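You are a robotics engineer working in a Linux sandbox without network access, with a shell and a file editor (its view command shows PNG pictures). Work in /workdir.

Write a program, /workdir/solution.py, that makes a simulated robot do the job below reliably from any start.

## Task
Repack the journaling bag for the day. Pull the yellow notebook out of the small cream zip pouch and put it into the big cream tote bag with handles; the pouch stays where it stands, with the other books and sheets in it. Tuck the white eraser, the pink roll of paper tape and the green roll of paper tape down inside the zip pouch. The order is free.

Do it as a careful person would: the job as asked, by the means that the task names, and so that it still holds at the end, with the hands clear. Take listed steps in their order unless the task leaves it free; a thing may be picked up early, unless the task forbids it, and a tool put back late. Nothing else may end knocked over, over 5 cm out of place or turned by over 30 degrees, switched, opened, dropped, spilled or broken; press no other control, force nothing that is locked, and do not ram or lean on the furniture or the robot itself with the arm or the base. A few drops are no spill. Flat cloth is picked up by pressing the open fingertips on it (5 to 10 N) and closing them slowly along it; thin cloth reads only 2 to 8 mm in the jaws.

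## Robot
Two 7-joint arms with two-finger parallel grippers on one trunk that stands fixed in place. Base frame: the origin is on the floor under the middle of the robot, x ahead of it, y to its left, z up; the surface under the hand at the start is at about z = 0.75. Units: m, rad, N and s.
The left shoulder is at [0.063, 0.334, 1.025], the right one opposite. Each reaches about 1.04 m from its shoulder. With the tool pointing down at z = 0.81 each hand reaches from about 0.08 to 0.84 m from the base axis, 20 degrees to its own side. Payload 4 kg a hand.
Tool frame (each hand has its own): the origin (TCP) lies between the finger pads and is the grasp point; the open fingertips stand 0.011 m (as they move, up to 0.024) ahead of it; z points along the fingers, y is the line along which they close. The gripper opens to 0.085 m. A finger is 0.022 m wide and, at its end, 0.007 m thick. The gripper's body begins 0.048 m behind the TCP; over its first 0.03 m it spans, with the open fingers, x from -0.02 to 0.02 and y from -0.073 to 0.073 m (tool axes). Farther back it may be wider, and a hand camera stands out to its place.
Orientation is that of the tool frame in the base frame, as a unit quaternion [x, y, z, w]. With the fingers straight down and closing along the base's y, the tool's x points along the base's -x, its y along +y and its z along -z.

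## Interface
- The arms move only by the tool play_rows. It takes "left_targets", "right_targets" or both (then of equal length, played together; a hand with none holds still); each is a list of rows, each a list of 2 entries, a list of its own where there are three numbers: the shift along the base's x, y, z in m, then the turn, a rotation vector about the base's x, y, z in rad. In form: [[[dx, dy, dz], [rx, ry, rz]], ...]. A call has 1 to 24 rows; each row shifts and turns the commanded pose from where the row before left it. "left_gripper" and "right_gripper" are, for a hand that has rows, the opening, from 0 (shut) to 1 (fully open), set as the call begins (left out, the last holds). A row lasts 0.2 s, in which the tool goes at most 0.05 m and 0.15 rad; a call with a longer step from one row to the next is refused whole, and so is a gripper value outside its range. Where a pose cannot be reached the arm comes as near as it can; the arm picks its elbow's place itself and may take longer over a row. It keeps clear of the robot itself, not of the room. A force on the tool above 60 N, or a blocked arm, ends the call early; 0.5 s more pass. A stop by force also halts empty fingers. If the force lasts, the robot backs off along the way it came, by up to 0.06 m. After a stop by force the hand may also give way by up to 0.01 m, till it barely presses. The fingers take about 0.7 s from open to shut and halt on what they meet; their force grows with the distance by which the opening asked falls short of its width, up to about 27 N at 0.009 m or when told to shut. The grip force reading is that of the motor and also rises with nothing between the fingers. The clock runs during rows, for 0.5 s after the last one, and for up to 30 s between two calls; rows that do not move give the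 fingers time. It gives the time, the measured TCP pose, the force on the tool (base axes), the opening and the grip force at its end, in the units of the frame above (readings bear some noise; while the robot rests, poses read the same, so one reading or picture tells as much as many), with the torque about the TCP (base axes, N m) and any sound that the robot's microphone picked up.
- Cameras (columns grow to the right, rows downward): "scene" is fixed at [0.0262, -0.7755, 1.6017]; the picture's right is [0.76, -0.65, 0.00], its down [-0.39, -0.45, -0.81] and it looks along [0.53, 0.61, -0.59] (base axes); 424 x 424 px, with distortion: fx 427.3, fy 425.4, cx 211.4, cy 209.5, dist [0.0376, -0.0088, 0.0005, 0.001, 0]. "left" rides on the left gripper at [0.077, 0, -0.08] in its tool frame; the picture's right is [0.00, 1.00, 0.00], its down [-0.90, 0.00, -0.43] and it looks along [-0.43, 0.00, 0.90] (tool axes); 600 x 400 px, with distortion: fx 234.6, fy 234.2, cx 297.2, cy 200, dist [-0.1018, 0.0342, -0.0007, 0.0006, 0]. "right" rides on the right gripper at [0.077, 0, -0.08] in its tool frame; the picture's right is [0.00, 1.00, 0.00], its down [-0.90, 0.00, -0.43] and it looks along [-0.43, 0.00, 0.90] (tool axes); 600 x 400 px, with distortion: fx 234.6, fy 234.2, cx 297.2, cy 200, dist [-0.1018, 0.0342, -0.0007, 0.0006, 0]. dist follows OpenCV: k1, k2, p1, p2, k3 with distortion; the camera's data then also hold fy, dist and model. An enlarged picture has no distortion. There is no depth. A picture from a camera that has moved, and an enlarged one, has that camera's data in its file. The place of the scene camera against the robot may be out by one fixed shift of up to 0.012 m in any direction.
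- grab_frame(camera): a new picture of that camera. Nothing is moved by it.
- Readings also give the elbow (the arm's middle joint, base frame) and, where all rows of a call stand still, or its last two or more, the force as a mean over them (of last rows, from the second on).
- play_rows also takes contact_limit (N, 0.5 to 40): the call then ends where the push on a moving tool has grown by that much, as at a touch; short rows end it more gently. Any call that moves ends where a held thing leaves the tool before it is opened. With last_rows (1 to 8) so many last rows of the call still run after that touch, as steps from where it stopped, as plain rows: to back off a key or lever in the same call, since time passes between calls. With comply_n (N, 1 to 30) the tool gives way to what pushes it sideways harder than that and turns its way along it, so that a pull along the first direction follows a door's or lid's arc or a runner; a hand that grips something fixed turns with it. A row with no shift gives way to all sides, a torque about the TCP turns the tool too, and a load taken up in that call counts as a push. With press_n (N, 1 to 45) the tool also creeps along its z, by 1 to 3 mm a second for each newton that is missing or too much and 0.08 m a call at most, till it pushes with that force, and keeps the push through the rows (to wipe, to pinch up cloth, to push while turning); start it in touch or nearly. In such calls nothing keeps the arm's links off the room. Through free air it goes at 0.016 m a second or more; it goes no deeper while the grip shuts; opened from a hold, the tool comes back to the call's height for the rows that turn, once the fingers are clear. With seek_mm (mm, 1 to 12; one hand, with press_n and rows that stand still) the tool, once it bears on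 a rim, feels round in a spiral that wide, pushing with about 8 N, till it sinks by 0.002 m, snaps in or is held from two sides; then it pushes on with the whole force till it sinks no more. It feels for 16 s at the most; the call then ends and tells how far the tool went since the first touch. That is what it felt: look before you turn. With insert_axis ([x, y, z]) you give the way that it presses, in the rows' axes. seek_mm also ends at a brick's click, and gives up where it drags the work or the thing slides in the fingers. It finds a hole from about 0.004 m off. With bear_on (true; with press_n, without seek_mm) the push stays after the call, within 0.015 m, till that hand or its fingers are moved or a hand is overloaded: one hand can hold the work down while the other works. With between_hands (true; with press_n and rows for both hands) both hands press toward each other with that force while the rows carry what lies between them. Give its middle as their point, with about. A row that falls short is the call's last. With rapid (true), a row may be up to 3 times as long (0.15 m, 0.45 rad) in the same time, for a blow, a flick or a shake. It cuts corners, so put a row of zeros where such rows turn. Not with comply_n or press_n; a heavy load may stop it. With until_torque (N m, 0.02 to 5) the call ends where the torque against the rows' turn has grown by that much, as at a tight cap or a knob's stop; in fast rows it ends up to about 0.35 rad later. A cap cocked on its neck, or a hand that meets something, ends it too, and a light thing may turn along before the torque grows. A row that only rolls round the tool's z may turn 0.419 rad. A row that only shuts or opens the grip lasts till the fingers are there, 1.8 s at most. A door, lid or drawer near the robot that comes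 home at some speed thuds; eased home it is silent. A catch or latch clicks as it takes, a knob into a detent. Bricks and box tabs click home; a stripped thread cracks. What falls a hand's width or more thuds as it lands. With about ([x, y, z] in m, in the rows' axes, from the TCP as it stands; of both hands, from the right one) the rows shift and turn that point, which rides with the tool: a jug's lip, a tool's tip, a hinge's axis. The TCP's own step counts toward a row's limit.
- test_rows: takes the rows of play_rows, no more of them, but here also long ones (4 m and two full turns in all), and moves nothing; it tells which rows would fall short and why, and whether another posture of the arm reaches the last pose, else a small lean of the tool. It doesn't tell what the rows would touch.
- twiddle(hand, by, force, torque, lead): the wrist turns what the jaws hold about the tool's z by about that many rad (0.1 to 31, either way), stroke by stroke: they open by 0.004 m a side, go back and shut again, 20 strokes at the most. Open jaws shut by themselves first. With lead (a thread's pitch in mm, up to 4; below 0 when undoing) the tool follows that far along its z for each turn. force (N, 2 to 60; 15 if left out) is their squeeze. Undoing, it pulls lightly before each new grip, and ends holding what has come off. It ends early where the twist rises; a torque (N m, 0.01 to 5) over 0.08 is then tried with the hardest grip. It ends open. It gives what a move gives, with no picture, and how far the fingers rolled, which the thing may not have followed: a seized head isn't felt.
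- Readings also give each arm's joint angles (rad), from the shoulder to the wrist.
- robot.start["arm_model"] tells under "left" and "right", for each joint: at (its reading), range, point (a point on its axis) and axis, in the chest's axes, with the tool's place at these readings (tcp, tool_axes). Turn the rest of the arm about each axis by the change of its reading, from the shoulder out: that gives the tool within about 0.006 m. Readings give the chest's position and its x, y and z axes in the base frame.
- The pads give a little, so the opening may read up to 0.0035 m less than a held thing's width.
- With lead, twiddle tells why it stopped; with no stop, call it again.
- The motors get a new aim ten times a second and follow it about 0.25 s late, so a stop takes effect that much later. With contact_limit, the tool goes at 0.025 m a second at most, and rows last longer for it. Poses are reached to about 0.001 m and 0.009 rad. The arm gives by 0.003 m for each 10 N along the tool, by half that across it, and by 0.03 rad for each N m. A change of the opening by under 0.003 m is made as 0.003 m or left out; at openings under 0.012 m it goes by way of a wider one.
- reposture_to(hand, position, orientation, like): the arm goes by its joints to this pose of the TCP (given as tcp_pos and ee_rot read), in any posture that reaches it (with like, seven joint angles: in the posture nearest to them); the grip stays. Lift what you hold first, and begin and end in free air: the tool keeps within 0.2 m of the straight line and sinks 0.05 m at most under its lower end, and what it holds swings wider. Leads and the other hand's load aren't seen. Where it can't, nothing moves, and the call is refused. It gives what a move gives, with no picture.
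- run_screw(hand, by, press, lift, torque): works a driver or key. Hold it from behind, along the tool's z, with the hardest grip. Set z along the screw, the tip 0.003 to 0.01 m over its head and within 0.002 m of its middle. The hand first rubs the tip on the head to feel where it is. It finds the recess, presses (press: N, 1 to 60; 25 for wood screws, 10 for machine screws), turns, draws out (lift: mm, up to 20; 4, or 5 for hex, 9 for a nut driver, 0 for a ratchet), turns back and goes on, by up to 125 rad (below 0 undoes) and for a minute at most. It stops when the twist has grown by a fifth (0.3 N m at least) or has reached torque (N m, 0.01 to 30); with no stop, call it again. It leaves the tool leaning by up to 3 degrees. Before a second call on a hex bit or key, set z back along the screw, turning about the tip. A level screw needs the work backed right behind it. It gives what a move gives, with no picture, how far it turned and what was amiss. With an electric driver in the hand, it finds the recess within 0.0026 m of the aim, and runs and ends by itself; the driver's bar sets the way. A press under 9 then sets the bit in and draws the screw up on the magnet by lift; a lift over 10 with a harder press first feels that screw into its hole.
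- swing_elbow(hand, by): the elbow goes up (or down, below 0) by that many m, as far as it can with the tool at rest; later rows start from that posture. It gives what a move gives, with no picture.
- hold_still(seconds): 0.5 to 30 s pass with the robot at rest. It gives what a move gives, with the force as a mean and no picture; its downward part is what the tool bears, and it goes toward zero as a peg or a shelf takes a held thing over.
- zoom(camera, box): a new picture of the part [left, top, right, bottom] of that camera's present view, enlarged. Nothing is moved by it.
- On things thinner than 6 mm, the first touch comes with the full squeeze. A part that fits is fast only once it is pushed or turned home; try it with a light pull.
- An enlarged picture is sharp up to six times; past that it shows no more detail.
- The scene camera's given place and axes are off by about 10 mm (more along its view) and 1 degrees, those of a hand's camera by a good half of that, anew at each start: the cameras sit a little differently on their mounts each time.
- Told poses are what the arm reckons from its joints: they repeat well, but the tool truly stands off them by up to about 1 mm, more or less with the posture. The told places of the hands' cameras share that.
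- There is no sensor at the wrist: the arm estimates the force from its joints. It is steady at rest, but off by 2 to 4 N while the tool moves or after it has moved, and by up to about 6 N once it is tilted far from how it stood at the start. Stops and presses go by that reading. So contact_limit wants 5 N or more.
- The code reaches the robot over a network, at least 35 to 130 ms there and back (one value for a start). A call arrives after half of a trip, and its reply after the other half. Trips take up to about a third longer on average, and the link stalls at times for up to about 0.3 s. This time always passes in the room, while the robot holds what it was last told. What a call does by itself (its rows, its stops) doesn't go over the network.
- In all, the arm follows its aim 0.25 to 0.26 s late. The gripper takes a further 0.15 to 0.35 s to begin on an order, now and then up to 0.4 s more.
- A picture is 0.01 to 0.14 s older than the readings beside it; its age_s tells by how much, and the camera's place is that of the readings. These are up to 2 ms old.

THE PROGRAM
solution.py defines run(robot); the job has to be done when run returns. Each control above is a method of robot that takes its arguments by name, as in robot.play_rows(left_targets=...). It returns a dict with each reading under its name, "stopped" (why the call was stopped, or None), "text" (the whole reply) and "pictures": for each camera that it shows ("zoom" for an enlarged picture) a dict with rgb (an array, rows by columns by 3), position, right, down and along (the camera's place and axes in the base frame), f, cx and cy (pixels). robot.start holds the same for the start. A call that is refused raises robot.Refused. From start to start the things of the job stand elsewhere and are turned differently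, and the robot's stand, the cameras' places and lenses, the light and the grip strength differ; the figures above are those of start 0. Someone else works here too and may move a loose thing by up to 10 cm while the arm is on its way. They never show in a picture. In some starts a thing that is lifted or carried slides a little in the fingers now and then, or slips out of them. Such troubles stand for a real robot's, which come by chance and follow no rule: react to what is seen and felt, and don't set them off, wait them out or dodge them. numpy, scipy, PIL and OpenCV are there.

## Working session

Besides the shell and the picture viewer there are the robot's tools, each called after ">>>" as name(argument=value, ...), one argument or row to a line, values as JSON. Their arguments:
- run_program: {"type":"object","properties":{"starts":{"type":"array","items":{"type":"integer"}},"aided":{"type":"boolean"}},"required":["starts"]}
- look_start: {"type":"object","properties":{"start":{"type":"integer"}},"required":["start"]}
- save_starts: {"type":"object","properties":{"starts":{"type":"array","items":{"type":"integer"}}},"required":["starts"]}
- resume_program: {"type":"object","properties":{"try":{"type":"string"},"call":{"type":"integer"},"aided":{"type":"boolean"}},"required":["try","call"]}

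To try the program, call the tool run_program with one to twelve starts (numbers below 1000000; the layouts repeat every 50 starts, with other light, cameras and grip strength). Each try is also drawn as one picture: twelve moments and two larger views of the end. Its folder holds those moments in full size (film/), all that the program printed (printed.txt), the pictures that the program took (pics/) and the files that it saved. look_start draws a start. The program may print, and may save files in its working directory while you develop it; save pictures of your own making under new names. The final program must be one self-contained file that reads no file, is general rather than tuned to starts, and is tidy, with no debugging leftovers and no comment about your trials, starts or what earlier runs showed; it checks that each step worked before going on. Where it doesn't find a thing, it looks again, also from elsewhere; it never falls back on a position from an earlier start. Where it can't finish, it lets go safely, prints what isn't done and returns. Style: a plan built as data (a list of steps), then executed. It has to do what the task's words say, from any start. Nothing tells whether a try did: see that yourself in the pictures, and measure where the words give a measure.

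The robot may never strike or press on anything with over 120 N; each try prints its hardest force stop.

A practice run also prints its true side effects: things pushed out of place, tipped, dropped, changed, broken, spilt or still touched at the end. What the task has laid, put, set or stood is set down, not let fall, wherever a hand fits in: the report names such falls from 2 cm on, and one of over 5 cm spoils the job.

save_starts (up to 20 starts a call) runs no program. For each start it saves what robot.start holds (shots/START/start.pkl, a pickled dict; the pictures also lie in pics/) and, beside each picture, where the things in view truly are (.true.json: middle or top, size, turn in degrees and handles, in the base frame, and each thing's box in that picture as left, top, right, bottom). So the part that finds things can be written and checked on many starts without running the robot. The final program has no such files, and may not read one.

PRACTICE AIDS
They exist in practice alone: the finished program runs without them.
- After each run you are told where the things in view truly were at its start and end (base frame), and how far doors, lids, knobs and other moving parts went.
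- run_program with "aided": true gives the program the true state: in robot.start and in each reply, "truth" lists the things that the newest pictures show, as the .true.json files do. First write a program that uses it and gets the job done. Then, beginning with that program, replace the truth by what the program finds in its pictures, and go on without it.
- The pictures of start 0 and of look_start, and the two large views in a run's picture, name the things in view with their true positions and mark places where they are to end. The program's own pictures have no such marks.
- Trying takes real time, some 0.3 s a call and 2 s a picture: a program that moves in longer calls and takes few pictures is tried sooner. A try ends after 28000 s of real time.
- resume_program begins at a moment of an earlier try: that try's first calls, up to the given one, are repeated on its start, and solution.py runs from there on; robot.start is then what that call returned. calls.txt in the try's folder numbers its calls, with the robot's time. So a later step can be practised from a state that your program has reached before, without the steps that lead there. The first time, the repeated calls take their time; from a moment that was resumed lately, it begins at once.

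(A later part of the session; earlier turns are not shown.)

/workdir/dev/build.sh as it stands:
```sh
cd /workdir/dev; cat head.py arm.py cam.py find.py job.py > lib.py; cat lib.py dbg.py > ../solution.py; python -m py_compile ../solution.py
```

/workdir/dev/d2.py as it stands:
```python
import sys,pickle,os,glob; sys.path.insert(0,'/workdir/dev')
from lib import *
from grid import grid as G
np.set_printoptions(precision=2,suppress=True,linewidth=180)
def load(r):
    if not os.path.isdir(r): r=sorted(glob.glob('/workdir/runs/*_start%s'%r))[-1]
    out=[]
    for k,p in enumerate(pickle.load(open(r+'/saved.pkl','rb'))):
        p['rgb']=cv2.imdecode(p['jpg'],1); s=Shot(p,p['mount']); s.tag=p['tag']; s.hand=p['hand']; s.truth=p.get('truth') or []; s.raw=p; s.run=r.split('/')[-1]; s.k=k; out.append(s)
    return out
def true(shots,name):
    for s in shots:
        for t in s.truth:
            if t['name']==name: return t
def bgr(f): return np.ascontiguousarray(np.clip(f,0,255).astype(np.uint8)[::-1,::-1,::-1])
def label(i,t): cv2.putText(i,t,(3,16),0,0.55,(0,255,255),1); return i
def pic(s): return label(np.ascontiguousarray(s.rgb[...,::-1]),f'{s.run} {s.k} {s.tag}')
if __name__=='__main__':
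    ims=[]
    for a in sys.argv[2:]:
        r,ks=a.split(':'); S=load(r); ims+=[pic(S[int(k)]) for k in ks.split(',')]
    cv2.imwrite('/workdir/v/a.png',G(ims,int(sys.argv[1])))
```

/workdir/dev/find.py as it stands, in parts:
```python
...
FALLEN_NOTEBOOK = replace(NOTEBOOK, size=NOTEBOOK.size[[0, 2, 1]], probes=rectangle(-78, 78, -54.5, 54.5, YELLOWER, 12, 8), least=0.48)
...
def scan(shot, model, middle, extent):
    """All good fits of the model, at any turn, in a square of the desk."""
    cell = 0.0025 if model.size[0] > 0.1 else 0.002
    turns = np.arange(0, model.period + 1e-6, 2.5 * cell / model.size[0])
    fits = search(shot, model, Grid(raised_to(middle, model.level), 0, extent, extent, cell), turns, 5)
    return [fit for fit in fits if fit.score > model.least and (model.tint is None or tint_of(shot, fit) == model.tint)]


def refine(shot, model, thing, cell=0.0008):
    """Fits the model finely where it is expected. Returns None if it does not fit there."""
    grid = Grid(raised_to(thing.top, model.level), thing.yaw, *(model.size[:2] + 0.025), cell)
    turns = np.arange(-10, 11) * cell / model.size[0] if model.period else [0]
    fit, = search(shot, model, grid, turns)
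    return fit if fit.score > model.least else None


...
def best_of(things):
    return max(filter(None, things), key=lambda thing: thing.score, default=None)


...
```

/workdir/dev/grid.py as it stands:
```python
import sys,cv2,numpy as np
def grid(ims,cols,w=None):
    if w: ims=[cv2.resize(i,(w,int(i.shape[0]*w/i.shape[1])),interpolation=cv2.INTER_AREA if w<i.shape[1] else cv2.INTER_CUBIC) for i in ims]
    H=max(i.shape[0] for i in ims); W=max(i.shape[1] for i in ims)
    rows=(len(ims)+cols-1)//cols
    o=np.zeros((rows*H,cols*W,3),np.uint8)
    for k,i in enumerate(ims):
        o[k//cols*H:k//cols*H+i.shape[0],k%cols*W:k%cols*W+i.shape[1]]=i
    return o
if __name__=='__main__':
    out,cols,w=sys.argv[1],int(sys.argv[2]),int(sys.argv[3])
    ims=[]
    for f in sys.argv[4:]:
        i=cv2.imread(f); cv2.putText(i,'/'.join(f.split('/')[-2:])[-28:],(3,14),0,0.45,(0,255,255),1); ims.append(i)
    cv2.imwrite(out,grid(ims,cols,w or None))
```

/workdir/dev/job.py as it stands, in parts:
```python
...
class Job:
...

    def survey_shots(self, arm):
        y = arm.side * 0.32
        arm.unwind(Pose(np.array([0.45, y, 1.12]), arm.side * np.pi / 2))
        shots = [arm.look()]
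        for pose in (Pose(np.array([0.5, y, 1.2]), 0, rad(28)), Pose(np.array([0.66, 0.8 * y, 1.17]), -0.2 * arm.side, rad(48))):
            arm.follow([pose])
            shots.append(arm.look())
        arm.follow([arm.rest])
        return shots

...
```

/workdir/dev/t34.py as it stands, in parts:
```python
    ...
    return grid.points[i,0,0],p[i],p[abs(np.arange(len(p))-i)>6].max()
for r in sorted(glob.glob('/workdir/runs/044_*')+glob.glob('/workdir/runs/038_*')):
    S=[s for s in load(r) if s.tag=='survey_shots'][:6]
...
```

View /workdir/runs/061_start337/film.png

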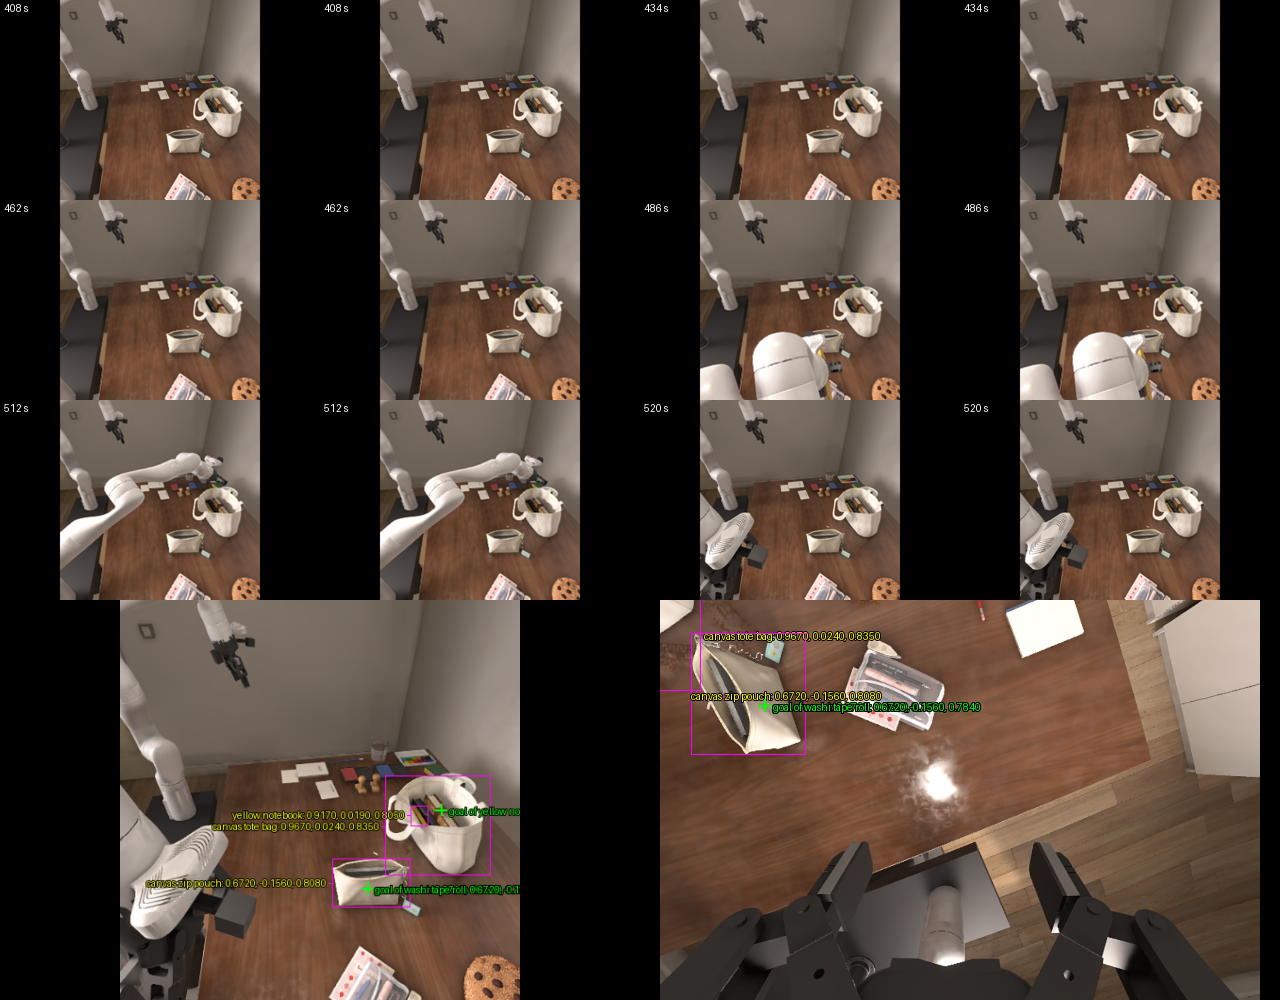

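```bash
cd /workdir/dev; cat > t36.py <<'EOF'
from d2 import *
M=replace(FALLEN_NOTEBOOK,least=0.2)
for r in sorted(glob.glob('/workdir/runs/044_*'))[:8]:
    S=[s for s in load(r) if s.tag in('survey_shots',)][:6]
    f=best_of(refine(s,M,fit) for s in S for fit in scan(s,M,s.place+[0.1,0,0],1.2)[:1])
    print(r[-12:],f.top[:2],'%.2f'%f.score)
EOF
python t36.py; sh build.sh; cp job.py job_v7.py; cp find.py find_v7.py
```

```text
044_start316 [0.82 0.26] 0.32
044_start319 [0.76 0.6 ] 0.28
044_start325 [0.76 0.44] 0.43
044_start326 [0.76 0.6 ] 0.30
044_start327 [0.82 0.41] 0.32
044_start328 [0.82 0.36] 0.31
044_start329 [ 0.51 -0.26] 0.34
044_start332 [0.76 0.43] 0.42
```

>>> run_program(
  starts=[316,329,337,340,341,342,345,348,349,353,361,362],
  aided=true,
)

```text
start 316: the program ran to its end; ended at 1494 s after 696 calls; force stops 0; side effects: grey notebook was pushed out of place; sticker album was pushed out of place; memo book was pushed out of place; pouch was pushed out of place; sticker sheet was pushed out of place; sticker sheet was pushed out of place; picture: runs/062_start316/film.png
truly, at the start (base frame, m): yellow notebook middle [0.677, -0.356, 0.808], turned 82.0 degrees; canvas tote bag middle [0.968, -0.176, 0.834]; eraser middle [0.469, -0.354, 0.756], turned -53.0 degrees; canvas zip pouch middle [0.671, -0.355, 0.808]; washi tape roll middle [0.493, -0.193, 0.757], turned -125.0 degrees; washi tape roll middle [0.315, 0.085, 0.757], turned -47.0 degrees
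truly, at the end (base frame, m): yellow notebook middle [0.918, -0.175, 0.808], turned -180.0 degrees; canvas tote bag middle [0.967, -0.176, 0.834]; eraser middle [0.553, -0.162, 0.756], turned -128.0 degrees; canvas zip pouch middle [0.893, -0.626, 0.772]; washi tape roll middle [0.735, -0.649, 0.757], turned -31.0 degrees; washi tape roll middle [0.551, 0.099, 0.757], turned -110.0 degrees
truly, parts that move: yellow notebook cover turns from 0 (shut) to 180 (open) degrees: 0 at the start, 0 to 0 on the way, -0 at the end; zip pull turns from 0 (shut) to 25 (open) degrees: -5.7 at the start, -5.7 to 25 on the way, 25 at the end; lobster clasp turns from 0 (shut) to 110 (open) degrees: -1.8 at the start, -14.3 to 49.7 on the way, 49.5 at the end; grey notebook cover turns from 0 (shut) to 180 (open) degrees: -0 at the start, -0 to -0 on the way, -0 at the end; white memo book cover turns from 0 (shut) to 180 (open) degrees: -0 at the start, -0 to -0 on the way, -0 at the end; black sticker album cover turns from 0 (shut) to 180 (open) degrees: -0 at the start, -0 to 0.4 on the way, 0.4 at the end; key ring turns from 0 (shut) to 120 (open) degrees: -2.6 at the start, -26.6 to 5.1 on the way, 3.9 at the end; flowered planner strap turns from 0 (shut) to 90 (open) degrees: -0 at the start, -0 to -0 on the way, -0 at the end
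ed pose is now the measured one
take the yellow notebook out of the pouch for the tote: the right arm was stopped: stopped in row 5 (right hand): the held thing left the tool; the commanded pose is now the measured one
take the yellow notebook out of the pouch for the tote: the right arm was stopped: stopped in row 4 (right hand): the held thing left the tool; the commanded pose is now the measured one
take the yellow notebook out of the pouch for the tote: the fingers do not hold it
tuck the pink roll into the pouch: the gap between the books does not show
tuck the pink roll into the pouch: the gap between the books does not show
tuck the pink roll into the pouch: the gap between the books does not show
tuck the pink roll into the pouch: the gap between the books does not show
tuck the pink roll into the pouch: the gap between the books does not show
tuck the pink roll into the pouch: the right arm was stopped: stopped in row 4 (right hand): the held thing left the tool; the commanded pose is now the measured one
NOT DONE: tuck the pink roll into the pouch
tuck the green roll into the pouch: the gap between the books does not show
tuck the green roll into the pouch: the gap between the books does not show
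tuck the green roll into the pouch: the gap between the books does not show
tuck the green roll into the pouch: the gap between the books does not show
tuck the green roll into the pouch: the gap between the books does not show
tuck the green roll into the pouch: the gap between the books does not show
NOT DONE: tuck the green roll into the pouch
tuck the eraser into the pouch: the gap between the books does not show
tuck the eraser into the pouch: the gap between the books does not show
tuck the eraser into the pouch: the right arm was stopped: stopped in row 13 (right hand): the held thing left the tool; the commanded pose is now the measured one
tuck the eraser into the pouch: the gap between the books does not show
tuck the eraser into the pouch: the gap between the books does not show
tuck the eraser into the pouch: the right arm was stopped: stopped in row 22 (right hand): the held thing left the tool; the commanded pose is now the measured one
NOT DONE: tuck the eraser into the pouch
get the yellow notebook into the tote if it has fallen: the right arm fell short
get the yellow notebook into the tote if it has fallen: the right arm was stopped: stopped in row 6 (right hand): the held thing left the tool; the commanded pose is now the measured one

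start 329: the program ran to its end; ended at 348 s after 155 calls; force stops 0; side effects: none; picture: runs/062_start329/film.png
truly, at the start (base frame, m): yellow notebook middle [0.677, -0.106, 0.808], turned 82.0 degrees; canvas tote bag middle [0.968, 0.074, 0.834]; eraser middle [0.478, -0.135, 0.756], turned 64.0 degrees; canvas zip pouch middle [0.671, -0.105, 0.808]; washi tape roll middle [0.357, 0.119, 0.757], turned -44.0 degrees; washi tape roll middle [0.404, 0.243, 0.757], turned 12.0 degrees
truly, at the end (base frame, m): yellow notebook middle [0.916, 0.088, 0.808], turned 180.0 degrees; canvas tote bag middle [0.967, 0.074, 0.834]; eraser middle [0.672, -0.105, 0.782], turned -135.0 degrees; canvas zip pouch middle [0.671, -0.105, 0.808]
truly, parts that move: pink sticker book cover turns from 0 (shut) to 180 (open) degrees: -0 at the start, -0 to -0 on the way, -0 at the end; zip pull turns from 0 (shut) to 25 (open) degrees: -5.7 at the start, -5.7 to 25 on the way, 25 at the end; key ring turns from 0 (shut) to 120 (open) degrees: -2.6 at the start, -28.9 to 0.1 on the way, -20.8 at the end; lobster clasp turns from 0 (shut) to 110 (open) degrees: -1.8 at the start, -15.7 to -1.8 on the way, -9.3 at the end; grey notebook cover turns from 0 (shut) to 180 (open) degrees: -0 at the start, -0 to 0.3 on the way, 0 at the end; yellow notebook cover turns from 0 (shut) to 180 (open) degrees: 0 at the start, -0.1 to 0 on the way, -0 at the end; flowered planner strap turns from 0 (shut) to 90 (open) degrees: -0 at the start, -0 to -0 on the way, -0 at the end; flowered planner cover turns from 0 (shut) to 180 (open) degrees: 0 at the start, 0 to 0 on the way, 0 at the end
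tuck the pink roll into the pouch: the right arm was stopped: stopped in row 9 (right hand): the held thing left the tool; the commanded pose is now the measured one

start 337: the program ran to its end; ended at 349 s after 164 calls; force stops 0; side effects: none; picture: runs/062_start337/film.png
truly, at the start (base frame, m): yellow notebook middle [0.677, -0.156, 0.808], turned 82.0 degrees; canvas tote bag middle [0.968, 0.024, 0.834]; eraser middle [0.401, -0.111, 0.756], turned 156.0 degrees; canvas zip pouch middle [0.671, -0.155, 0.808]; washi tape roll middle [0.497, 0.128, 0.757], turned 170.0 degrees; washi tape roll middle [0.545, 0.354, 0.757], turned 160.0 degrees; sticker sheet middle [0.663, -0.179, 0.807], its own corners [[0.605, -0.173, 0.751], [0.72, -0.189, 0.751], [0.72, -0.185, 0.862], [0.606, -0.17, 0.862]], 10% lying open; sticker sheet middle [0.663, -0.178, 0.805], its own corners [[0.602, -0.171, 0.751], [0.723, -0.187, 0.751], [0.723, -0.185, 0.859], [0.603, -0.169, 0.859]], 10% lying open; kraft card middle [0.666, -0.182, 0.807], its own corners [[0.621, -0.177, 0.751], [0.711, -0.189, 0.751], [0.711, -0.185, 0.863], [0.622, -0.173, 0.863]], 11% lying open; grey notebook middle [0.67, -0.17, 0.802], turned 83.0 degrees; grey notebook cover middle [0.671, -0.162, 0.803], turned to -0.0 degrees (shut 0.0, open 180.0); yellow notebook cover middle [0.678, -0.149, 0.807], turned to 0.0 degrees (shut 0.0, open 180.0); zip pull middle [0.759, -0.178, 0.877], turned to -5.7 degrees (shut 0.0, open 25.0); white memo book middle [0.679, -0.14, 0.803], turned -89.0 degrees; white memo book cover middle [0.68, -0.133, 0.804], turned to -0.0 degrees (shut 0.0, open 180.0); black sticker album cover middle [0.679, -0.128, 0.8], turned to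 -0.0 degrees (shut 0.0, open 180.0)
truly, at the end (base frame, m): yellow notebook middle [0.921, 0.023, 0.808], turned -179.0 degrees; canvas tote bag middle [0.967, 0.024, 0.834]; canvas zip pouch middle [0.671, -0.155, 0.808]; washi tape roll middle [0.713, -0.158, 0.771], turned -8.0 degrees
truly, parts that move: grey notebook cover turns from 0 (shut) to 180 (open) degrees: -0 at the start, -0 to -0 on the way, 0 at the end; yellow notebook cover turns from 0 (shut) to 180 (open) degrees: 0 at the start, 0 to 0 on the way, 0 at the end; zip pull turns from 0 (shut) to 25 (open) degrees: -5.7 at the start, -5.9 to 25 on the way, 25 at the end; white memo book cover turns from 0 (shut) to 180 (open) degrees: -0 at the start, -0 to -0 on the way, -0 at the end; black sticker album cover turns from 0 (shut) to 180 (open) degrees: -0 at the start, -0 to -0 on the way, -0 at the end; pink sticker book cover turns from 0 (shut) to 180 (open) degrees: -0 at the start, -0 to -0 on the way, -0 at the end; key ring turns from 0 (shut) to 120 (open) degrees: -2.6 at the start, -30.1 to -0.4 on the way, -21 at the end; lobster clasp turns from 0 (shut) to 110 (open) degrees: -1.8 at the start, -15 to -1.8 on the way, -9.8 at the end
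tuck the green roll into the pouch: the right arm was stopped: stopped in row 7 (right hand): the held thing left the tool; the commanded pose is now the measured one

start 340: the program ran to its end; ended at 299 s after 144 calls; force stops 0; side effects: none; picture: runs/062_start340/film.png
truly, at the start (base frame, m): yellow notebook middle [0.677, -0.256, 0.808], turned 82.0 degrees; canvas tote bag middle [0.968, -0.076, 0.834]; eraser middle [0.248, 0.044, 0.756], turned 127.0 degrees; canvas zip pouch middle [0.671, -0.255, 0.808]; washi tape roll middle [0.554, -0.004, 0.757], turned 53.0 degrees; washi tape roll middle [0.472, 0.265, 0.757], turned -96.0 degrees; sticker sheet middle [0.663, -0.279, 0.807], its own corners [[0.605, -0.273, 0.751], [0.72, -0.289, 0.751], [0.72, -0.285, 0.862], [0.605, -0.27, 0.862]], 10% lying open; sticker sheet middle [0.663, -0.278, 0.805], its own corners [[0.602, -0.271, 0.751], [0.723, -0.287, 0.751], [0.723, -0.285, 0.859], [0.602, -0.269, 0.859]], 10% lying open; kraft card middle [0.666, -0.282, 0.807], its own corners [[0.621, -0.277, 0.751], [0.711, -0.289, 0.751], [0.711, -0.285, 0.863], [0.622, -0.273, 0.863]], 11% lying open; yellow notebook cover middle [0.678, -0.249, 0.807], turned to 0.0 degrees (shut 0.0, open 180.0); grey notebook cover middle [0.671, -0.262, 0.803], turned to -0.0 degrees (shut 0.0, open 180.0); white memo book middle [0.679, -0.24, 0.803], turned -89.0 degrees; grey notebook middle [0.67, -0.27, 0.802], turned 83.0 degrees; black sticker album middle [0.679, -0.231, 0.799], turned -97.0 degrees; zip pull middle [0.759, -0.278, 0.877], turned to -5.7 degrees (shut 0.0, open 25.0)
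truly, at the end (base frame, m): yellow notebook middle [0.918, -0.08, 0.808], turned -179.0 degrees; canvas tote bag middle [0.967, -0.076, 0.835]; canvas zip pouch middle [0.671, -0.255, 0.808]; washi tape roll middle [0.702, -0.258, 0.771], turned 172.0 degrees
truly, parts that move: yellow notebook cover turns from 0 (shut) to 180 (open) degrees: 0 at the start, 0 to 0 on the way, 0 at the end; grey notebook cover turns from 0 (shut) to 180 (open) degrees: -0 at the start, -0 to -0 on the way, 0 at the end; zip pull turns from 0 (shut) to 25 (open) degrees: -5.7 at the start, -6.1 to 25 on the way, 25 at the end; key ring turns from 0 (shut) to 120 (open) degrees: -2.6 at the start, -30 to 1.3 on the way, -21.7 at the end; white memo book cover turns from 0 (shut) to 180 (open) degrees: -0 at the start, -0 to -0 on the way, -0 at the end; lobster clasp turns from 0 (shut) to 110 (open) degrees: -1.8 at the start, -18.2 to -1.8 on the way, -11.3 at the end; flowered planner strap turns from 0 (shut) to 90 (open) degrees: -0 at the start, -0 to -0 on the way, -0 at the end; flowered planner cover turns from 0 (shut) to 180 (open) degrees: 0 at the start, 0 to 0 on the way, 0 at the end

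start 341: the program ran to its end; ended at 361 s after 167 calls; force stops 0; side effects: none; picture: runs/062_start341/film.png
truly, at the start (base frame, m): yellow notebook middle [0.677, -0.056, 0.808], turned 82.0 degrees; canvas tote bag middle [0.968, 0.124, 0.834]; eraser middle [0.354, 0.02, 0.756], turned -145.0 degrees; canvas zip pouch middle [0.671, -0.055, 0.808]; washi tape roll middle [0.676, 0.146, 0.757], turned -167.0 degrees; washi tape roll middle [0.489, 0.223, 0.757], turned 85.0 degrees
truly, at the end (base frame, m): yellow notebook middle [0.917, 0.134, 0.808], turned -179.0 degrees; canvas tote bag middle [0.967, 0.124, 0.835]; canvas zip pouch middle [0.671, -0.055, 0.808]; washi tape roll middle [0.633, -0.049, 0.771], turned 175.0 degrees; washi tape roll middle [0.684, -0.056, 0.772], turned -6.0 degrees
truly, parts that move: flowered planner strap turns from 0 (shut) to 90 (open) degrees: -0 at the start, -0 to -0 on the way, -0 at the end; pink sticker book cover turns from 0 (shut) to 180 (open) degrees: -0 at the start, -0 to -0 on the way, -0 at the end; zip pull turns from 0 (shut) to 25 (open) degrees: -5.7 at the start, -5.7 to 25 on the way, 25 at the end; key ring turns from 0 (shut) to 120 (open) degrees: -2.6 at the start, -30.1 to -0.3 on the way, -20.2 at the end; lobster clasp turns from 0 (shut) to 110 (open) degrees: -1.8 at the start, -17 to -1.8 on the way, -8.4 at the end; grey notebook cover turns from 0 (shut) to 180 (open) degrees: -0 at the start, -0 to -0 on the way, -0 at the end; yellow notebook cover turns from 0 (shut) to 180 (open) degrees: 0 at the start, 0 to 0 on the way, -0 at the end; flowered planner cover turns from 0 (shut) to 180 (open) degrees: 0 at the start, 0 to 0 on the way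, 0 at the end
tuck the eraser into the pouch: it does not stand upright between the books

start 342: the program ran to its end; ended at 317 s after 139 calls; force stops 0; side effects: none; picture: runs/062_start342/film.png
truly, at the start (base frame, m): yellow notebook middle [0.677, -0.106, 0.808], turned 82.0 degrees; canvas tote bag middle [0.968, 0.074, 0.834]; eraser middle [0.64, 0.255, 0.756], turned 81.0 degrees; canvas zip pouch middle [0.671, -0.105, 0.808]; washi tape roll middle [0.504, 0.005, 0.757], turned 38.0 degrees; washi tape roll middle [0.562, 0.416, 0.757], turned -89.0 degrees
truly, at the end (base frame, m): yellow notebook middle [0.917, 0.085, 0.808], turned -180.0 degrees; canvas tote bag middle [0.967, 0.074, 0.834]; canvas zip pouch middle [0.671, -0.106, 0.808]; washi tape roll middle [0.607, -0.094, 0.771], turned -8.0 degrees
truly, parts that move: pink sticker book cover turns from 0 (shut) to 180 (open) degrees: -0 at the start, -0 to -0 on the way, -0 at the end; zip pull turns from 0 (shut) to 25 (open) degrees: -5.7 at the start, -6 to 25 on the way, 25 at the end; key ring turns from 0 (shut) to 120 (open) degrees: -2.6 at the start, -30.1 to 0.7 on the way, -20.8 at the end; lobster clasp turns from 0 (shut) to 110 (open) degrees: -1.8 at the start, -16.6 to -1.8 on the way, -9.3 at the end; grey notebook cover turns from 0 (shut) to 180 (open) degrees: -0 at the start, -0 to -0 on the way, 0 at the end; yellow notebook cover turns from 0 (shut) to 180 (open) degrees: 0 at the start, -0.1 to 0 on the way, -0 at the end; flowered planner strap turns from 0 (shut) to 90 (open) degrees: -0 at the start, -0 to -0 on the way, -0 at the end; flowered planner cover turns from 0 (shut) to 180 (open) degrees: 0 at the start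, 0 to 0 on the way, 0 at the end

start 345: the program ran to its end; ended at 366 s after 170 calls; force stops 0; side effects: none; picture: runs/062_start345/film.png
truly, at the start (base frame, m): yellow notebook middle [0.677, -0.256, 0.808], turned 82.0 degrees; canvas tote bag middle [0.968, -0.076, 0.834]; eraser middle [0.449, -0.341, 0.756], turned 49.0 degrees; canvas zip pouch middle [0.671, -0.255, 0.808]; washi tape roll middle [0.467, 0.096, 0.757], turned 155.0 degrees; washi tape roll middle [0.443, 0.184, 0.757], turned 136.0 degrees
truly, at the end (base frame, m): yellow notebook middle [0.919, -0.079, 0.808], turned -180.0 degrees; canvas tote bag middle [0.967, -0.076, 0.835]; eraser middle [0.685, -0.255, 0.762], turned 174.0 degrees; canvas zip pouch middle [0.671, -0.256, 0.808]; washi tape roll middle [0.608, -0.245, 0.771], turned 172.0 degrees; washi tape roll middle [0.736, -0.263, 0.772], turned -6.0 degrees
truly, parts that move: grey notebook cover turns from 0 (shut) to 180 (open) degrees: -0 at the start, -0 to -0 on the way, 0 at the end; yellow notebook cover turns from 0 (shut) to 180 (open) degrees: 0 at the start, -0.1 to 0 on the way, -0 at the end; zip pull turns from 0 (shut) to 25 (open) degrees: -5.7 at the start, -5.7 to 25 on the way, 25 at the end; white memo book cover turns from 0 (shut) to 180 (open) degrees: -0 at the start, -0 to -0 on the way, -0 at the end; key ring turns from 0 (shut) to 120 (open) degrees: -2.6 at the start, -29.7 to 1 on the way, -20.8 at the end; lobster clasp turns from 0 (shut) to 110 (open) degrees: -1.8 at the start, -17.9 to -1.8 on the way, -8.6 at the end; flowered planner strap turns from 0 (shut) to 90 (open) degrees: -0 at the start, -0 to -0 on the way, -0 at the end; flowered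 planner cover turns from 0 (shut) to 180 (open) degrees: 0 at the start, 0 to 0 on the way, 0 at the end
tuck the pink roll into the pouch: the right arm was stopped: stopped in row 19 (right hand): the held thing left the tool; the commanded pose is now the measured one
tuck the green roll into the pouch: the right arm was stopped: stopped in row 17 (right hand): the held thing left the tool; the commanded pose is now the measured one

start 348: the program ran to its end; ended at 307 s after 139 calls; force stops 0; side effects: none; picture: runs/062_start348/film.png
truly, at the start (base frame, m): yellow notebook middle [0.677, -0.156, 0.808], turned 82.0 degrees; canvas tote bag middle [0.968, 0.024, 0.834]; eraser middle [0.391, -0.151, 0.756], turned 59.0 degrees; canvas zip pouch middle [0.671, -0.155, 0.808]; washi tape roll middle [0.406, 0.211, 0.757], turned 93.0 degrees; washi tape roll middle [0.519, 0.287, 0.757], turned 20.0 degrees; sticker sheet middle [0.663, -0.179, 0.807], its own corners [[0.605, -0.173, 0.751], [0.72, -0.189, 0.751], [0.72, -0.185, 0.862], [0.606, -0.169, 0.862]], 10% lying open; sticker sheet middle [0.663, -0.178, 0.805], its own corners [[0.602, -0.171, 0.751], [0.723, -0.187, 0.751], [0.724, -0.185, 0.859], [0.603, -0.169, 0.859]], 10% lying open; kraft card middle [0.666, -0.181, 0.807], its own corners [[0.621, -0.177, 0.751], [0.711, -0.189, 0.751], [0.711, -0.185, 0.863], [0.622, -0.173, 0.863]], 11% lying open; grey notebook middle [0.67, -0.17, 0.802], turned 83.0 degrees; grey notebook cover middle [0.671, -0.162, 0.803], turned to -0.0 degrees (shut 0.0, open 180.0); yellow notebook cover middle [0.678, -0.149, 0.807], turned to 0.0 degrees (shut 0.0, open 180.0); zip pull middle [0.759, -0.178, 0.877], turned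 to -5.7 degrees (shut 0.0, open 25.0); white memo book middle [0.679, -0.139, 0.803], turned -89.0 degrees; white memo book cover middle [0.68, -0.133, 0.804], turned to -0.0 degrees (shut 0.0, open 180.0)
truly, at the end (base frame, m): yellow notebook middle [0.926, 0.021, 0.808], turned -180.0 degrees; canvas tote bag middle [0.967, 0.024, 0.835]; canvas zip pouch middle [0.671, -0.155, 0.808]; washi tape roll middle [0.685, -0.155, 0.771], turned -6.0 degrees
truly, parts that move: grey notebook cover turns from 0 (shut) to 180 (open) degrees: -0 at the start, -0 to -0 on the way, -0 at the end; yellow notebook cover turns from 0 (shut) to 180 (open) degrees: 0 at the start, -0.1 to 0 on the way, 0 at the end; zip pull turns from 0 (shut) to 25 (open) degrees: -5.7 at the start, -5.7 to 25 on the way, 25 at the end; white memo book cover turns from 0 (shut) to 180 (open) degrees: -0 at the start, -0 to -0 on the way, -0 at the end; pink sticker book cover turns from 0 (shut) to 180 (open) degrees: -0 at the start, -0 to -0 on the way, -0 at the end; key ring turns from 0 (shut) to 120 (open) degrees: -2.6 at the start, -31.5 to -1.7 on the way, -19.6 at the end; lobster clasp turns from 0 (shut) to 110 (open) degrees: -1.8 at the start, -18.8 to -1.8 on the way, -7.9 at the end; flowered planner strap turns from 0 (shut) to 90 (open) degrees: -0 at the start, -0 to -0 on the way, -0 at the end

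start 349: the program ran to its end; ended at 477 s after 230 calls; force stops 0; side effects: none; picture: runs/062_start349/film.png
truly, at the start (base frame, m): yellow notebook middle [0.677, -0.256, 0.808], turned 82.0 degrees; canvas tote bag middle [0.968, -0.076, 0.834]; eraser middle [0.404, -0.268, 0.756], turned 61.0 degrees; canvas zip pouch middle [0.671, -0.255, 0.808]; washi tape roll middle [0.297, -0.036, 0.757], turned -159.0 degrees; washi tape roll middle [0.35, 0.182, 0.757], turned -38.0 degrees
truly, at the end (base frame, m): yellow notebook middle [0.921, -0.078, 0.808], turned -169.0 degrees; canvas tote bag middle [0.967, -0.076, 0.834]; eraser middle [0.677, -0.255, 0.782], turned 140.0 degrees; canvas zip pouch middle [0.671, -0.256, 0.808]
truly, parts that move: grey notebook cover turns from 0 (shut) to 180 (open) degrees: -0 at the start, -0 to -0 on the way, -0 at the end; yellow notebook cover turns from 0 (shut) to 180 (open) degrees: 0 at the start, 0 to 0 on the way, -0 at the end; zip pull turns from 0 (shut) to 25 (open) degrees: -5.7 at the start, -5.7 to 25 on the way, 25 at the end; white memo book cover turns from 0 (shut) to 180 (open) degrees: -0 at the start, -0 to -0 on the way, -0 at the end; key ring turns from 0 (shut) to 120 (open) degrees: -2.6 at the start, -30.5 to -0.7 on the way, -23 at the end; lobster clasp turns from 0 (shut) to 110 (open) degrees: -1.8 at the start, -16.2 to -1.8 on the way, -9.7 at the end; flowered planner strap turns from 0 (shut) to 90 (open) degrees: -0 at the start, -0 to -0 on the way, -0 at the end; flowered planner cover turns from 0 (shut) to 180 (open) degrees: 0 at the start, 0 to 0 on the way, 0 at the end
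take the yellow notebook out of the pouch for the tote: the fingers do not hold it
tuck the pink roll into the pouch: the right arm was stopped: stopped in row 19 (right hand): the held thing left the tool; the commanded pose is now the measured one

start 353: the program ran to its end; ended at 370 s after 181 calls; force stops 0; side effects: none; picture: runs/062_start353/film.png
truly, at the start (base frame, m): yellow notebook middle [0.677, -0.206, 0.808], turned 82.0 degrees; canvas tote bag middle [0.968, -0.026, 0.834]; eraser middle [0.492, -0.061, 0.756], turned -133.0 degrees; canvas zip pouch middle [0.671, -0.205, 0.808]; washi tape roll middle [0.421, 0.082, 0.757], turned 20.0 degrees; washi tape roll middle [0.592, -0.076, 0.757], turned -156.0 degrees
truly, at the end (base frame, m): yellow notebook middle [0.918, -0.031, 0.808], turned -180.0 degrees; canvas tote bag middle [0.967, -0.026, 0.835]; canvas zip pouch middle [0.671, -0.205, 0.808]; washi tape roll middle [0.636, -0.199, 0.771], turned -9.0 degrees; washi tape roll middle [0.677, -0.204, 0.771], turned -8.0 degrees
truly, parts that move: grey notebook cover turns from 0 (shut) to 180 (open) degrees: -0 at the start, -0 to -0 on the way, 0 at the end; zip pull turns from 0 (shut) to 25 (open) degrees: -5.7 at the start, -5.7 to 25 on the way, 25 at the end; yellow notebook cover turns from 0 (shut) to 180 (open) degrees: 0 at the start, -0.1 to 0 on the way, -0 at the end; pink sticker book cover turns from 0 (shut) to 180 (open) degrees: -0 at the start, -0 to -0 on the way, -0 at the end; key ring turns from 0 (shut) to 120 (open) degrees: -2.6 at the start, -29.4 to -2.1 on the way, -19.2 at the end; lobster clasp turns from 0 (shut) to 110 (open) degrees: -1.8 at the start,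 -15.5 to -1.8 on the way, -9.4 at the end; flowered planner strap turns from 0 (shut) to 90 (open) degrees: -0 at the start, -0 to -0 on the way, -0 at the end; flowered planner cover turns from 0 (shut) to 180 (open) degrees: 0 at the start, 0 to 0 on the way, 0 at the end
take the yellow notebook out of the pouch for the tote: the right arm was stopped: stopped in row 4 (right hand): the held thing left the tool; the commanded pose is now the measured one
tuck the eraser into the pouch: the right arm was stopped: stopped in row 6 (right hand): the held thing left the tool; the commanded pose is now the measured one

start 361: the program ran to its end; ended at 286 s after 141 calls; force stops 0; side effects: none; picture: runs/062_start361/film.png
truly, at the start (base frame, m): yellow notebook middle [0.727, -0.156, 0.808], turned 82.0 degrees; canvas tote bag middle [1.018, 0.024, 0.834]; eraser middle [0.578, -0.08, 0.756], turned 129.0 degrees; canvas zip pouch middle [0.721, -0.155, 0.808]; washi tape roll middle [0.632, 0.154, 0.757], turned -39.0 degrees; washi tape roll middle [0.708, 0.183, 0.757], turned 134.0 degrees
truly, at the end (base frame, m): yellow notebook middle [0.975, 0.022, 0.808], turned -180.0 degrees; canvas tote bag middle [1.017, 0.024, 0.835]; eraser middle [0.769, -0.158, 0.762], turned -9.0 degrees; canvas zip pouch middle [0.721, -0.155, 0.808]; washi tape roll middle [0.701, -0.15, 0.772], turned -6.0 degrees; washi tape roll middle [0.655, -0.146, 0.772], turned 171.0 degrees
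truly, parts that move: pink sticker book cover turns from 0 (shut) to 180 (open) degrees: -0 at the start, -0 to -0 on the way, -0 at the end; zip pull turns from 0 (shut) to 25 (open) degrees: -5.7 at the start, -5.7 to 25 on the way, 25 at the end; key ring turns from 0 (shut) to 120 (open) degrees: -2.6 at the start, -29.6 to -1 on the way, -21.1 at the end; lobster clasp turns from 0 (shut) to 110 (open) degrees: -1.8 at the start, -16.3 to -1.8 on the way, -10.5 at the end; grey notebook cover turns from 0 (shut) to 180 (open) degrees: -0 at the start, -0 to -0 on the way, -0 at the end; yellow notebook cover turns from 0 (shut) to 180 (open) degrees: 0 at the start, -0.1 to 0 on the way, 0 at the end; flowered planner strap turns from 0 (shut) to 90 (open) degrees: -0 at the start, -0 to -0 on the way, -0 at the end; flowered planner cover turns from 0 (shut) to 180 (open) degrees: 0 at the start, 0 to 0 on the way, 0 at the end

start 362: the program ran to its end; ended at 293 s after 138 calls; force stops 0; side effects: none; picture: runs/062_start362/film.png
truly, at the start (base frame, m): yellow notebook middle [0.677, -0.456, 0.808], turned 82.0 degrees; canvas tote bag middle [0.968, -0.276, 0.834]; eraser middle [0.327, -0.234, 0.756], turned 28.0 degrees; canvas zip pouch middle [0.671, -0.455, 0.808]; washi tape roll middle [0.495, -0.077, 0.757], turned -86.0 degrees; washi tape roll middle [0.602, -0.31, 0.757], turned -107.0 degrees; sticker sheet middle [0.663, -0.479, 0.807], its own corners [[0.605, -0.473, 0.751], [0.72, -0.489, 0.751], [0.72, -0.485, 0.862], [0.605, -0.47, 0.862]], 10% lying open; sticker sheet middle [0.663, -0.478, 0.805], its own corners [[0.602, -0.471, 0.751], [0.723, -0.487, 0.751], [0.723, -0.485, 0.859], [0.602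, -0.469, 0.859]], 10% lying open; kraft card middle [0.666, -0.482, 0.807], its own corners [[0.621, -0.477, 0.751], [0.711, -0.489, 0.751], [0.711, -0.485, 0.863], [0.622, -0.473, 0.863]], 11% lying open; grey notebook cover middle [0.671, -0.462, 0.803], turned to -0.0 degrees (shut 0.0, open 180.0); grey notebook middle [0.67, -0.47, 0.802], turned 83.0 degrees; yellow notebook cover middle [0.678, -0.449, 0.807], turned to 0.0 degrees (shut 0.0, open 180.0); white memo book middle [0.679, -0.44, 0.803], turned -89.0 degrees; white memo book cover middle [0.679, -0.433, 0.804], turned to -0.0 degrees (shut 0.0, open 180.0); zip pull middle [0.759, -0.478, 0.877], turned to -5.7 degrees (shut 0.0, open 25.0); black sticker album cover middle [0.679, -0.428, 0.8], turned to -0.0 degrees (shut 0.0, open 180.0)
truly, at the end (base frame, m): yellow notebook middle [0.92, -0.278, 0.808], turned -179.0 degrees; canvas tote bag middle [0.967, -0.276, 0.834]; eraser middle [0.673, -0.451, 0.803], turned -8.0 degrees; canvas zip pouch middle [0.671, -0.456, 0.808]; washi tape roll middle [0.643, -0.45, 0.771], turned 174.0 degrees; washi tape roll middle [0.689, -0.455, 0.771], turned -8.0 degrees
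truly, parts that move: grey notebook cover turns from 0 (shut) to 180 (open) degrees: -0 at the start, -0 to -0 on the way, 0 at the end; yellow notebook cover turns from 0 (shut) to 180 (open) degrees: 0 at the start, -0.1 to 0 on the way, -0 at the end; white memo book cover turns from 0 (shut) to 180 (open) degrees: -0 at the start, -0 to -0 on the way, -0 at the end; zip pull turns from 0 (shut) to 25 (open) degrees: -5.7 at the start, -5.7 to 25 on the way, 25 at the end; black sticker album cover turns from 0 (shut) to 180 (open) degrees: -0 at the start, -0 to -0 on the way, -0 at the end; lobster clasp turns from 0 (shut) to 110 (open) degrees: -1.8 at the start, -17.9 to -1.8 on the way, -9.7 at the end; flowered planner strap turns from 0 (shut) to 90 (open) degrees: -0 at the start, -0 to -0 on the way, -0 at the end; flowered planner cover turns from 0 (shut) to 180 (open) degrees: 0 at the start, 0 to 0 on the way, 0 at the end
```

```bash
cd /workdir; cut -c1-210 runs/062_start316/log.txt | grep -v 'look_around\|search\|see_fallen\|park\|unwind\|survey' | sed -n '1,75p'
```

```text
  54.0 notebook_is_in_pouch
  54.0   grasp right head -7 pitch 5 side 0 width 13 tilt 0 shift 0 cost 0.14
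  86.3 check_tote
  93.1   look 6 look_into_tote right w 85.2 
  93.1   spot tote at [ 973.8 -170.9]  score 0.62 moved [1.6 1.6] err [5.8 5.1]
  93.1 notebook_in_pouch
  98.0   look 7 look_into_pouch right w 85.2 
  98.0   spot pouch at [ 672.2 -355.6]  score 0.85 moved [-2.3  1.6] err [ 1.2 -0.6]
 101.8   look 8 look_into_pouch right w 85.2 
 101.8   spot pouch at [ 672.2 -355.6]  score 0.87 moved [0. 0.] err [ 1.2 -0.6]
 101.8 pinch_notebook
 101.8   grasp right head -8 pitch 5 side 0 width 13 tilt 0 shift 0 cost 0.14
 105.8   look 9 pinch_notebook right w 22.3 
 105.8   book: second look - first [ 2.4 -0.8] yaw -8.0 351.8 first - true [0.9 1.7]
 111.1   lower 0.6 [-0.4, -1.6, 2.9]
 113.0   hold w 13.2 dz 0.9
 113.0 deepen_grip
 113.0 lift_notebook
 114.4   STOPPED stopped in row 3 (right hand): the held thing left the tool; the commanded pose  [ 669.8 -353.9  887.6]
 114.4   TROUBLE in lift_notebook Trouble('the right arm was stopped: stopped in row 3 (right hand): the held thing left the tool; the commanded pose is now the measured one') w 9.6 [ 669.8 -353.9  887.6] [-0.1
 114.4 recover
 123.2 notebook_is_in_pouch
 123.2   grasp right head -7 pitch 5 side 0 width 13 tilt 0 shift 0 cost 0.14
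 123.2 check_tote
 129.9   look 10 look_into_tote right w 85.2 
 129.9   spot tote at [ 973.9 -171.7]  score 0.63 moved [ 0.  -0.8] err [5.9 4.3]
 129.9 notebook_in_pouch
 135.0   look 11 look_into_pouch right w 85.2 
 135.0   spot pouch at [ 672.2 -355.6]  score 0.86 moved [0. 0.] err [ 1.2 -0.6]
 138.8   look 12 look_into_pouch right w 85.2 
 138.8   spot pouch at [ 672.2 -355.6]  score 0.87 moved [0. 0.] err [ 1.2 -0.6]
 138.8 pinch_notebook
 138.8   grasp right head -8 pitch 5 side 0 width 13 tilt 0 shift 0 cost 0.14
 142.8   look 13 pinch_notebook right w 22.3 
 142.8   book: second look - first [-2.1 -0.2] yaw -8.0 351.8 first - true [1.9 1.1]
 148.2   lower 0.0 [0.6, -0.7, 3.8]
 150.3   hold w 13.2 dz 1.9
 150.3 deepen_grip
 150.3 lift_notebook
 153.2   STOPPED stopped in row 5 (right hand): the held thing left the tool; the commanded pose  [ 669.  -352.1  971.7]
 153.2   TROUBLE in lift_notebook Trouble('the right arm was stopped: stopped in row 5 (right hand): the held thing left the tool; the commanded pose is now the measured one') w 5.3 [ 669.  -352.1  971.7] [-0.1
 153.2 recover
 161.8 notebook_is_in_pouch
 161.8   grasp right head -7 pitch 5 side 0 width 13 tilt 0 shift 0 cost 0.14
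 161.8 check_tote
 168.7   look 14 look_into_tote right w 85.2 
 168.7   spot tote at [ 973.9 -171.7]  score 0.64 moved [0. 0.] err [5.9 4.3]
 168.7 notebook_in_pouch
 173.8   look 15 look_into_pouch right w 85.2 
 173.8   spot pouch at [ 672.1 -356.3]  score 0.83 moved [-0.1 -0.8] err [ 1.1 -1.3]
 177.6   look 16 look_into_pouch right w 85.2 
 177.6   spot pouch at [ 672.1 -356.3]  score 0.83 moved [0. 0.] err [ 1.1 -1.3]
 177.6 pinch_notebook
 177.6   grasp right head -8 pitch 5 side 0 width 13 tilt 0 shift 0 cost 0.14
 181.5   look 17 pinch_notebook right w 22.3 
 181.5   book: second look - first [-0.5  0.1] yaw -8.0 352.2 first - true [-0.1  1.8]
 185.0   lower 0.5 [-2.1, -1.0, 5.0]
 187.3   hold w 13.7 dz 3.8
 187.3 deepen_grip
 187.3 lift_notebook
 190.1   STOPPED stopped in row 4 (right hand): the held thing left the tool; the commanded pose  [ 669.4 -353.1  949.4]
 190.1   TROUBLE in lift_notebook Trouble('the right arm was stopped: stopped in row 4 (right hand): the held thing left the tool; the commanded pose is now the measured one') w 10.1 [ 669.4 -353.1  949.4] [-0.
 190.1 recover
 199.2 notebook_is_in_pouch
 199.2   grasp right head -7 pitch 5 side 0 width 13 tilt 0 shift 0 cost 0.14
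 199.2 check_tote
 205.9   look 18 look_into_tote right w 85.2 
 205.9   spot tote at [ 973.9 -171.7]  score 0.64 moved [0. 0.] err [5.9 4.3]
 205.9 notebook_in_pouch
 210.9   look 19 look_into_pouch right w 85.2 
 210.9   spot pouch at [ 672.1 -356.3]  score 0.68 moved [0. 0.] err [ 1.1 -1.3]
 214.7   look 20 look_into_pouch right w 85.2 
 214.7   spot pouch at [ 671.4 -355.5]  score 0.66 moved [-0.7  0.9] err [ 0.4 -0.5]
 214.7 pinch_notebook
 214.7   grasp right head -8 pitch 5 side 0 width 13 tilt 0 shift 0 cost 0.14
```

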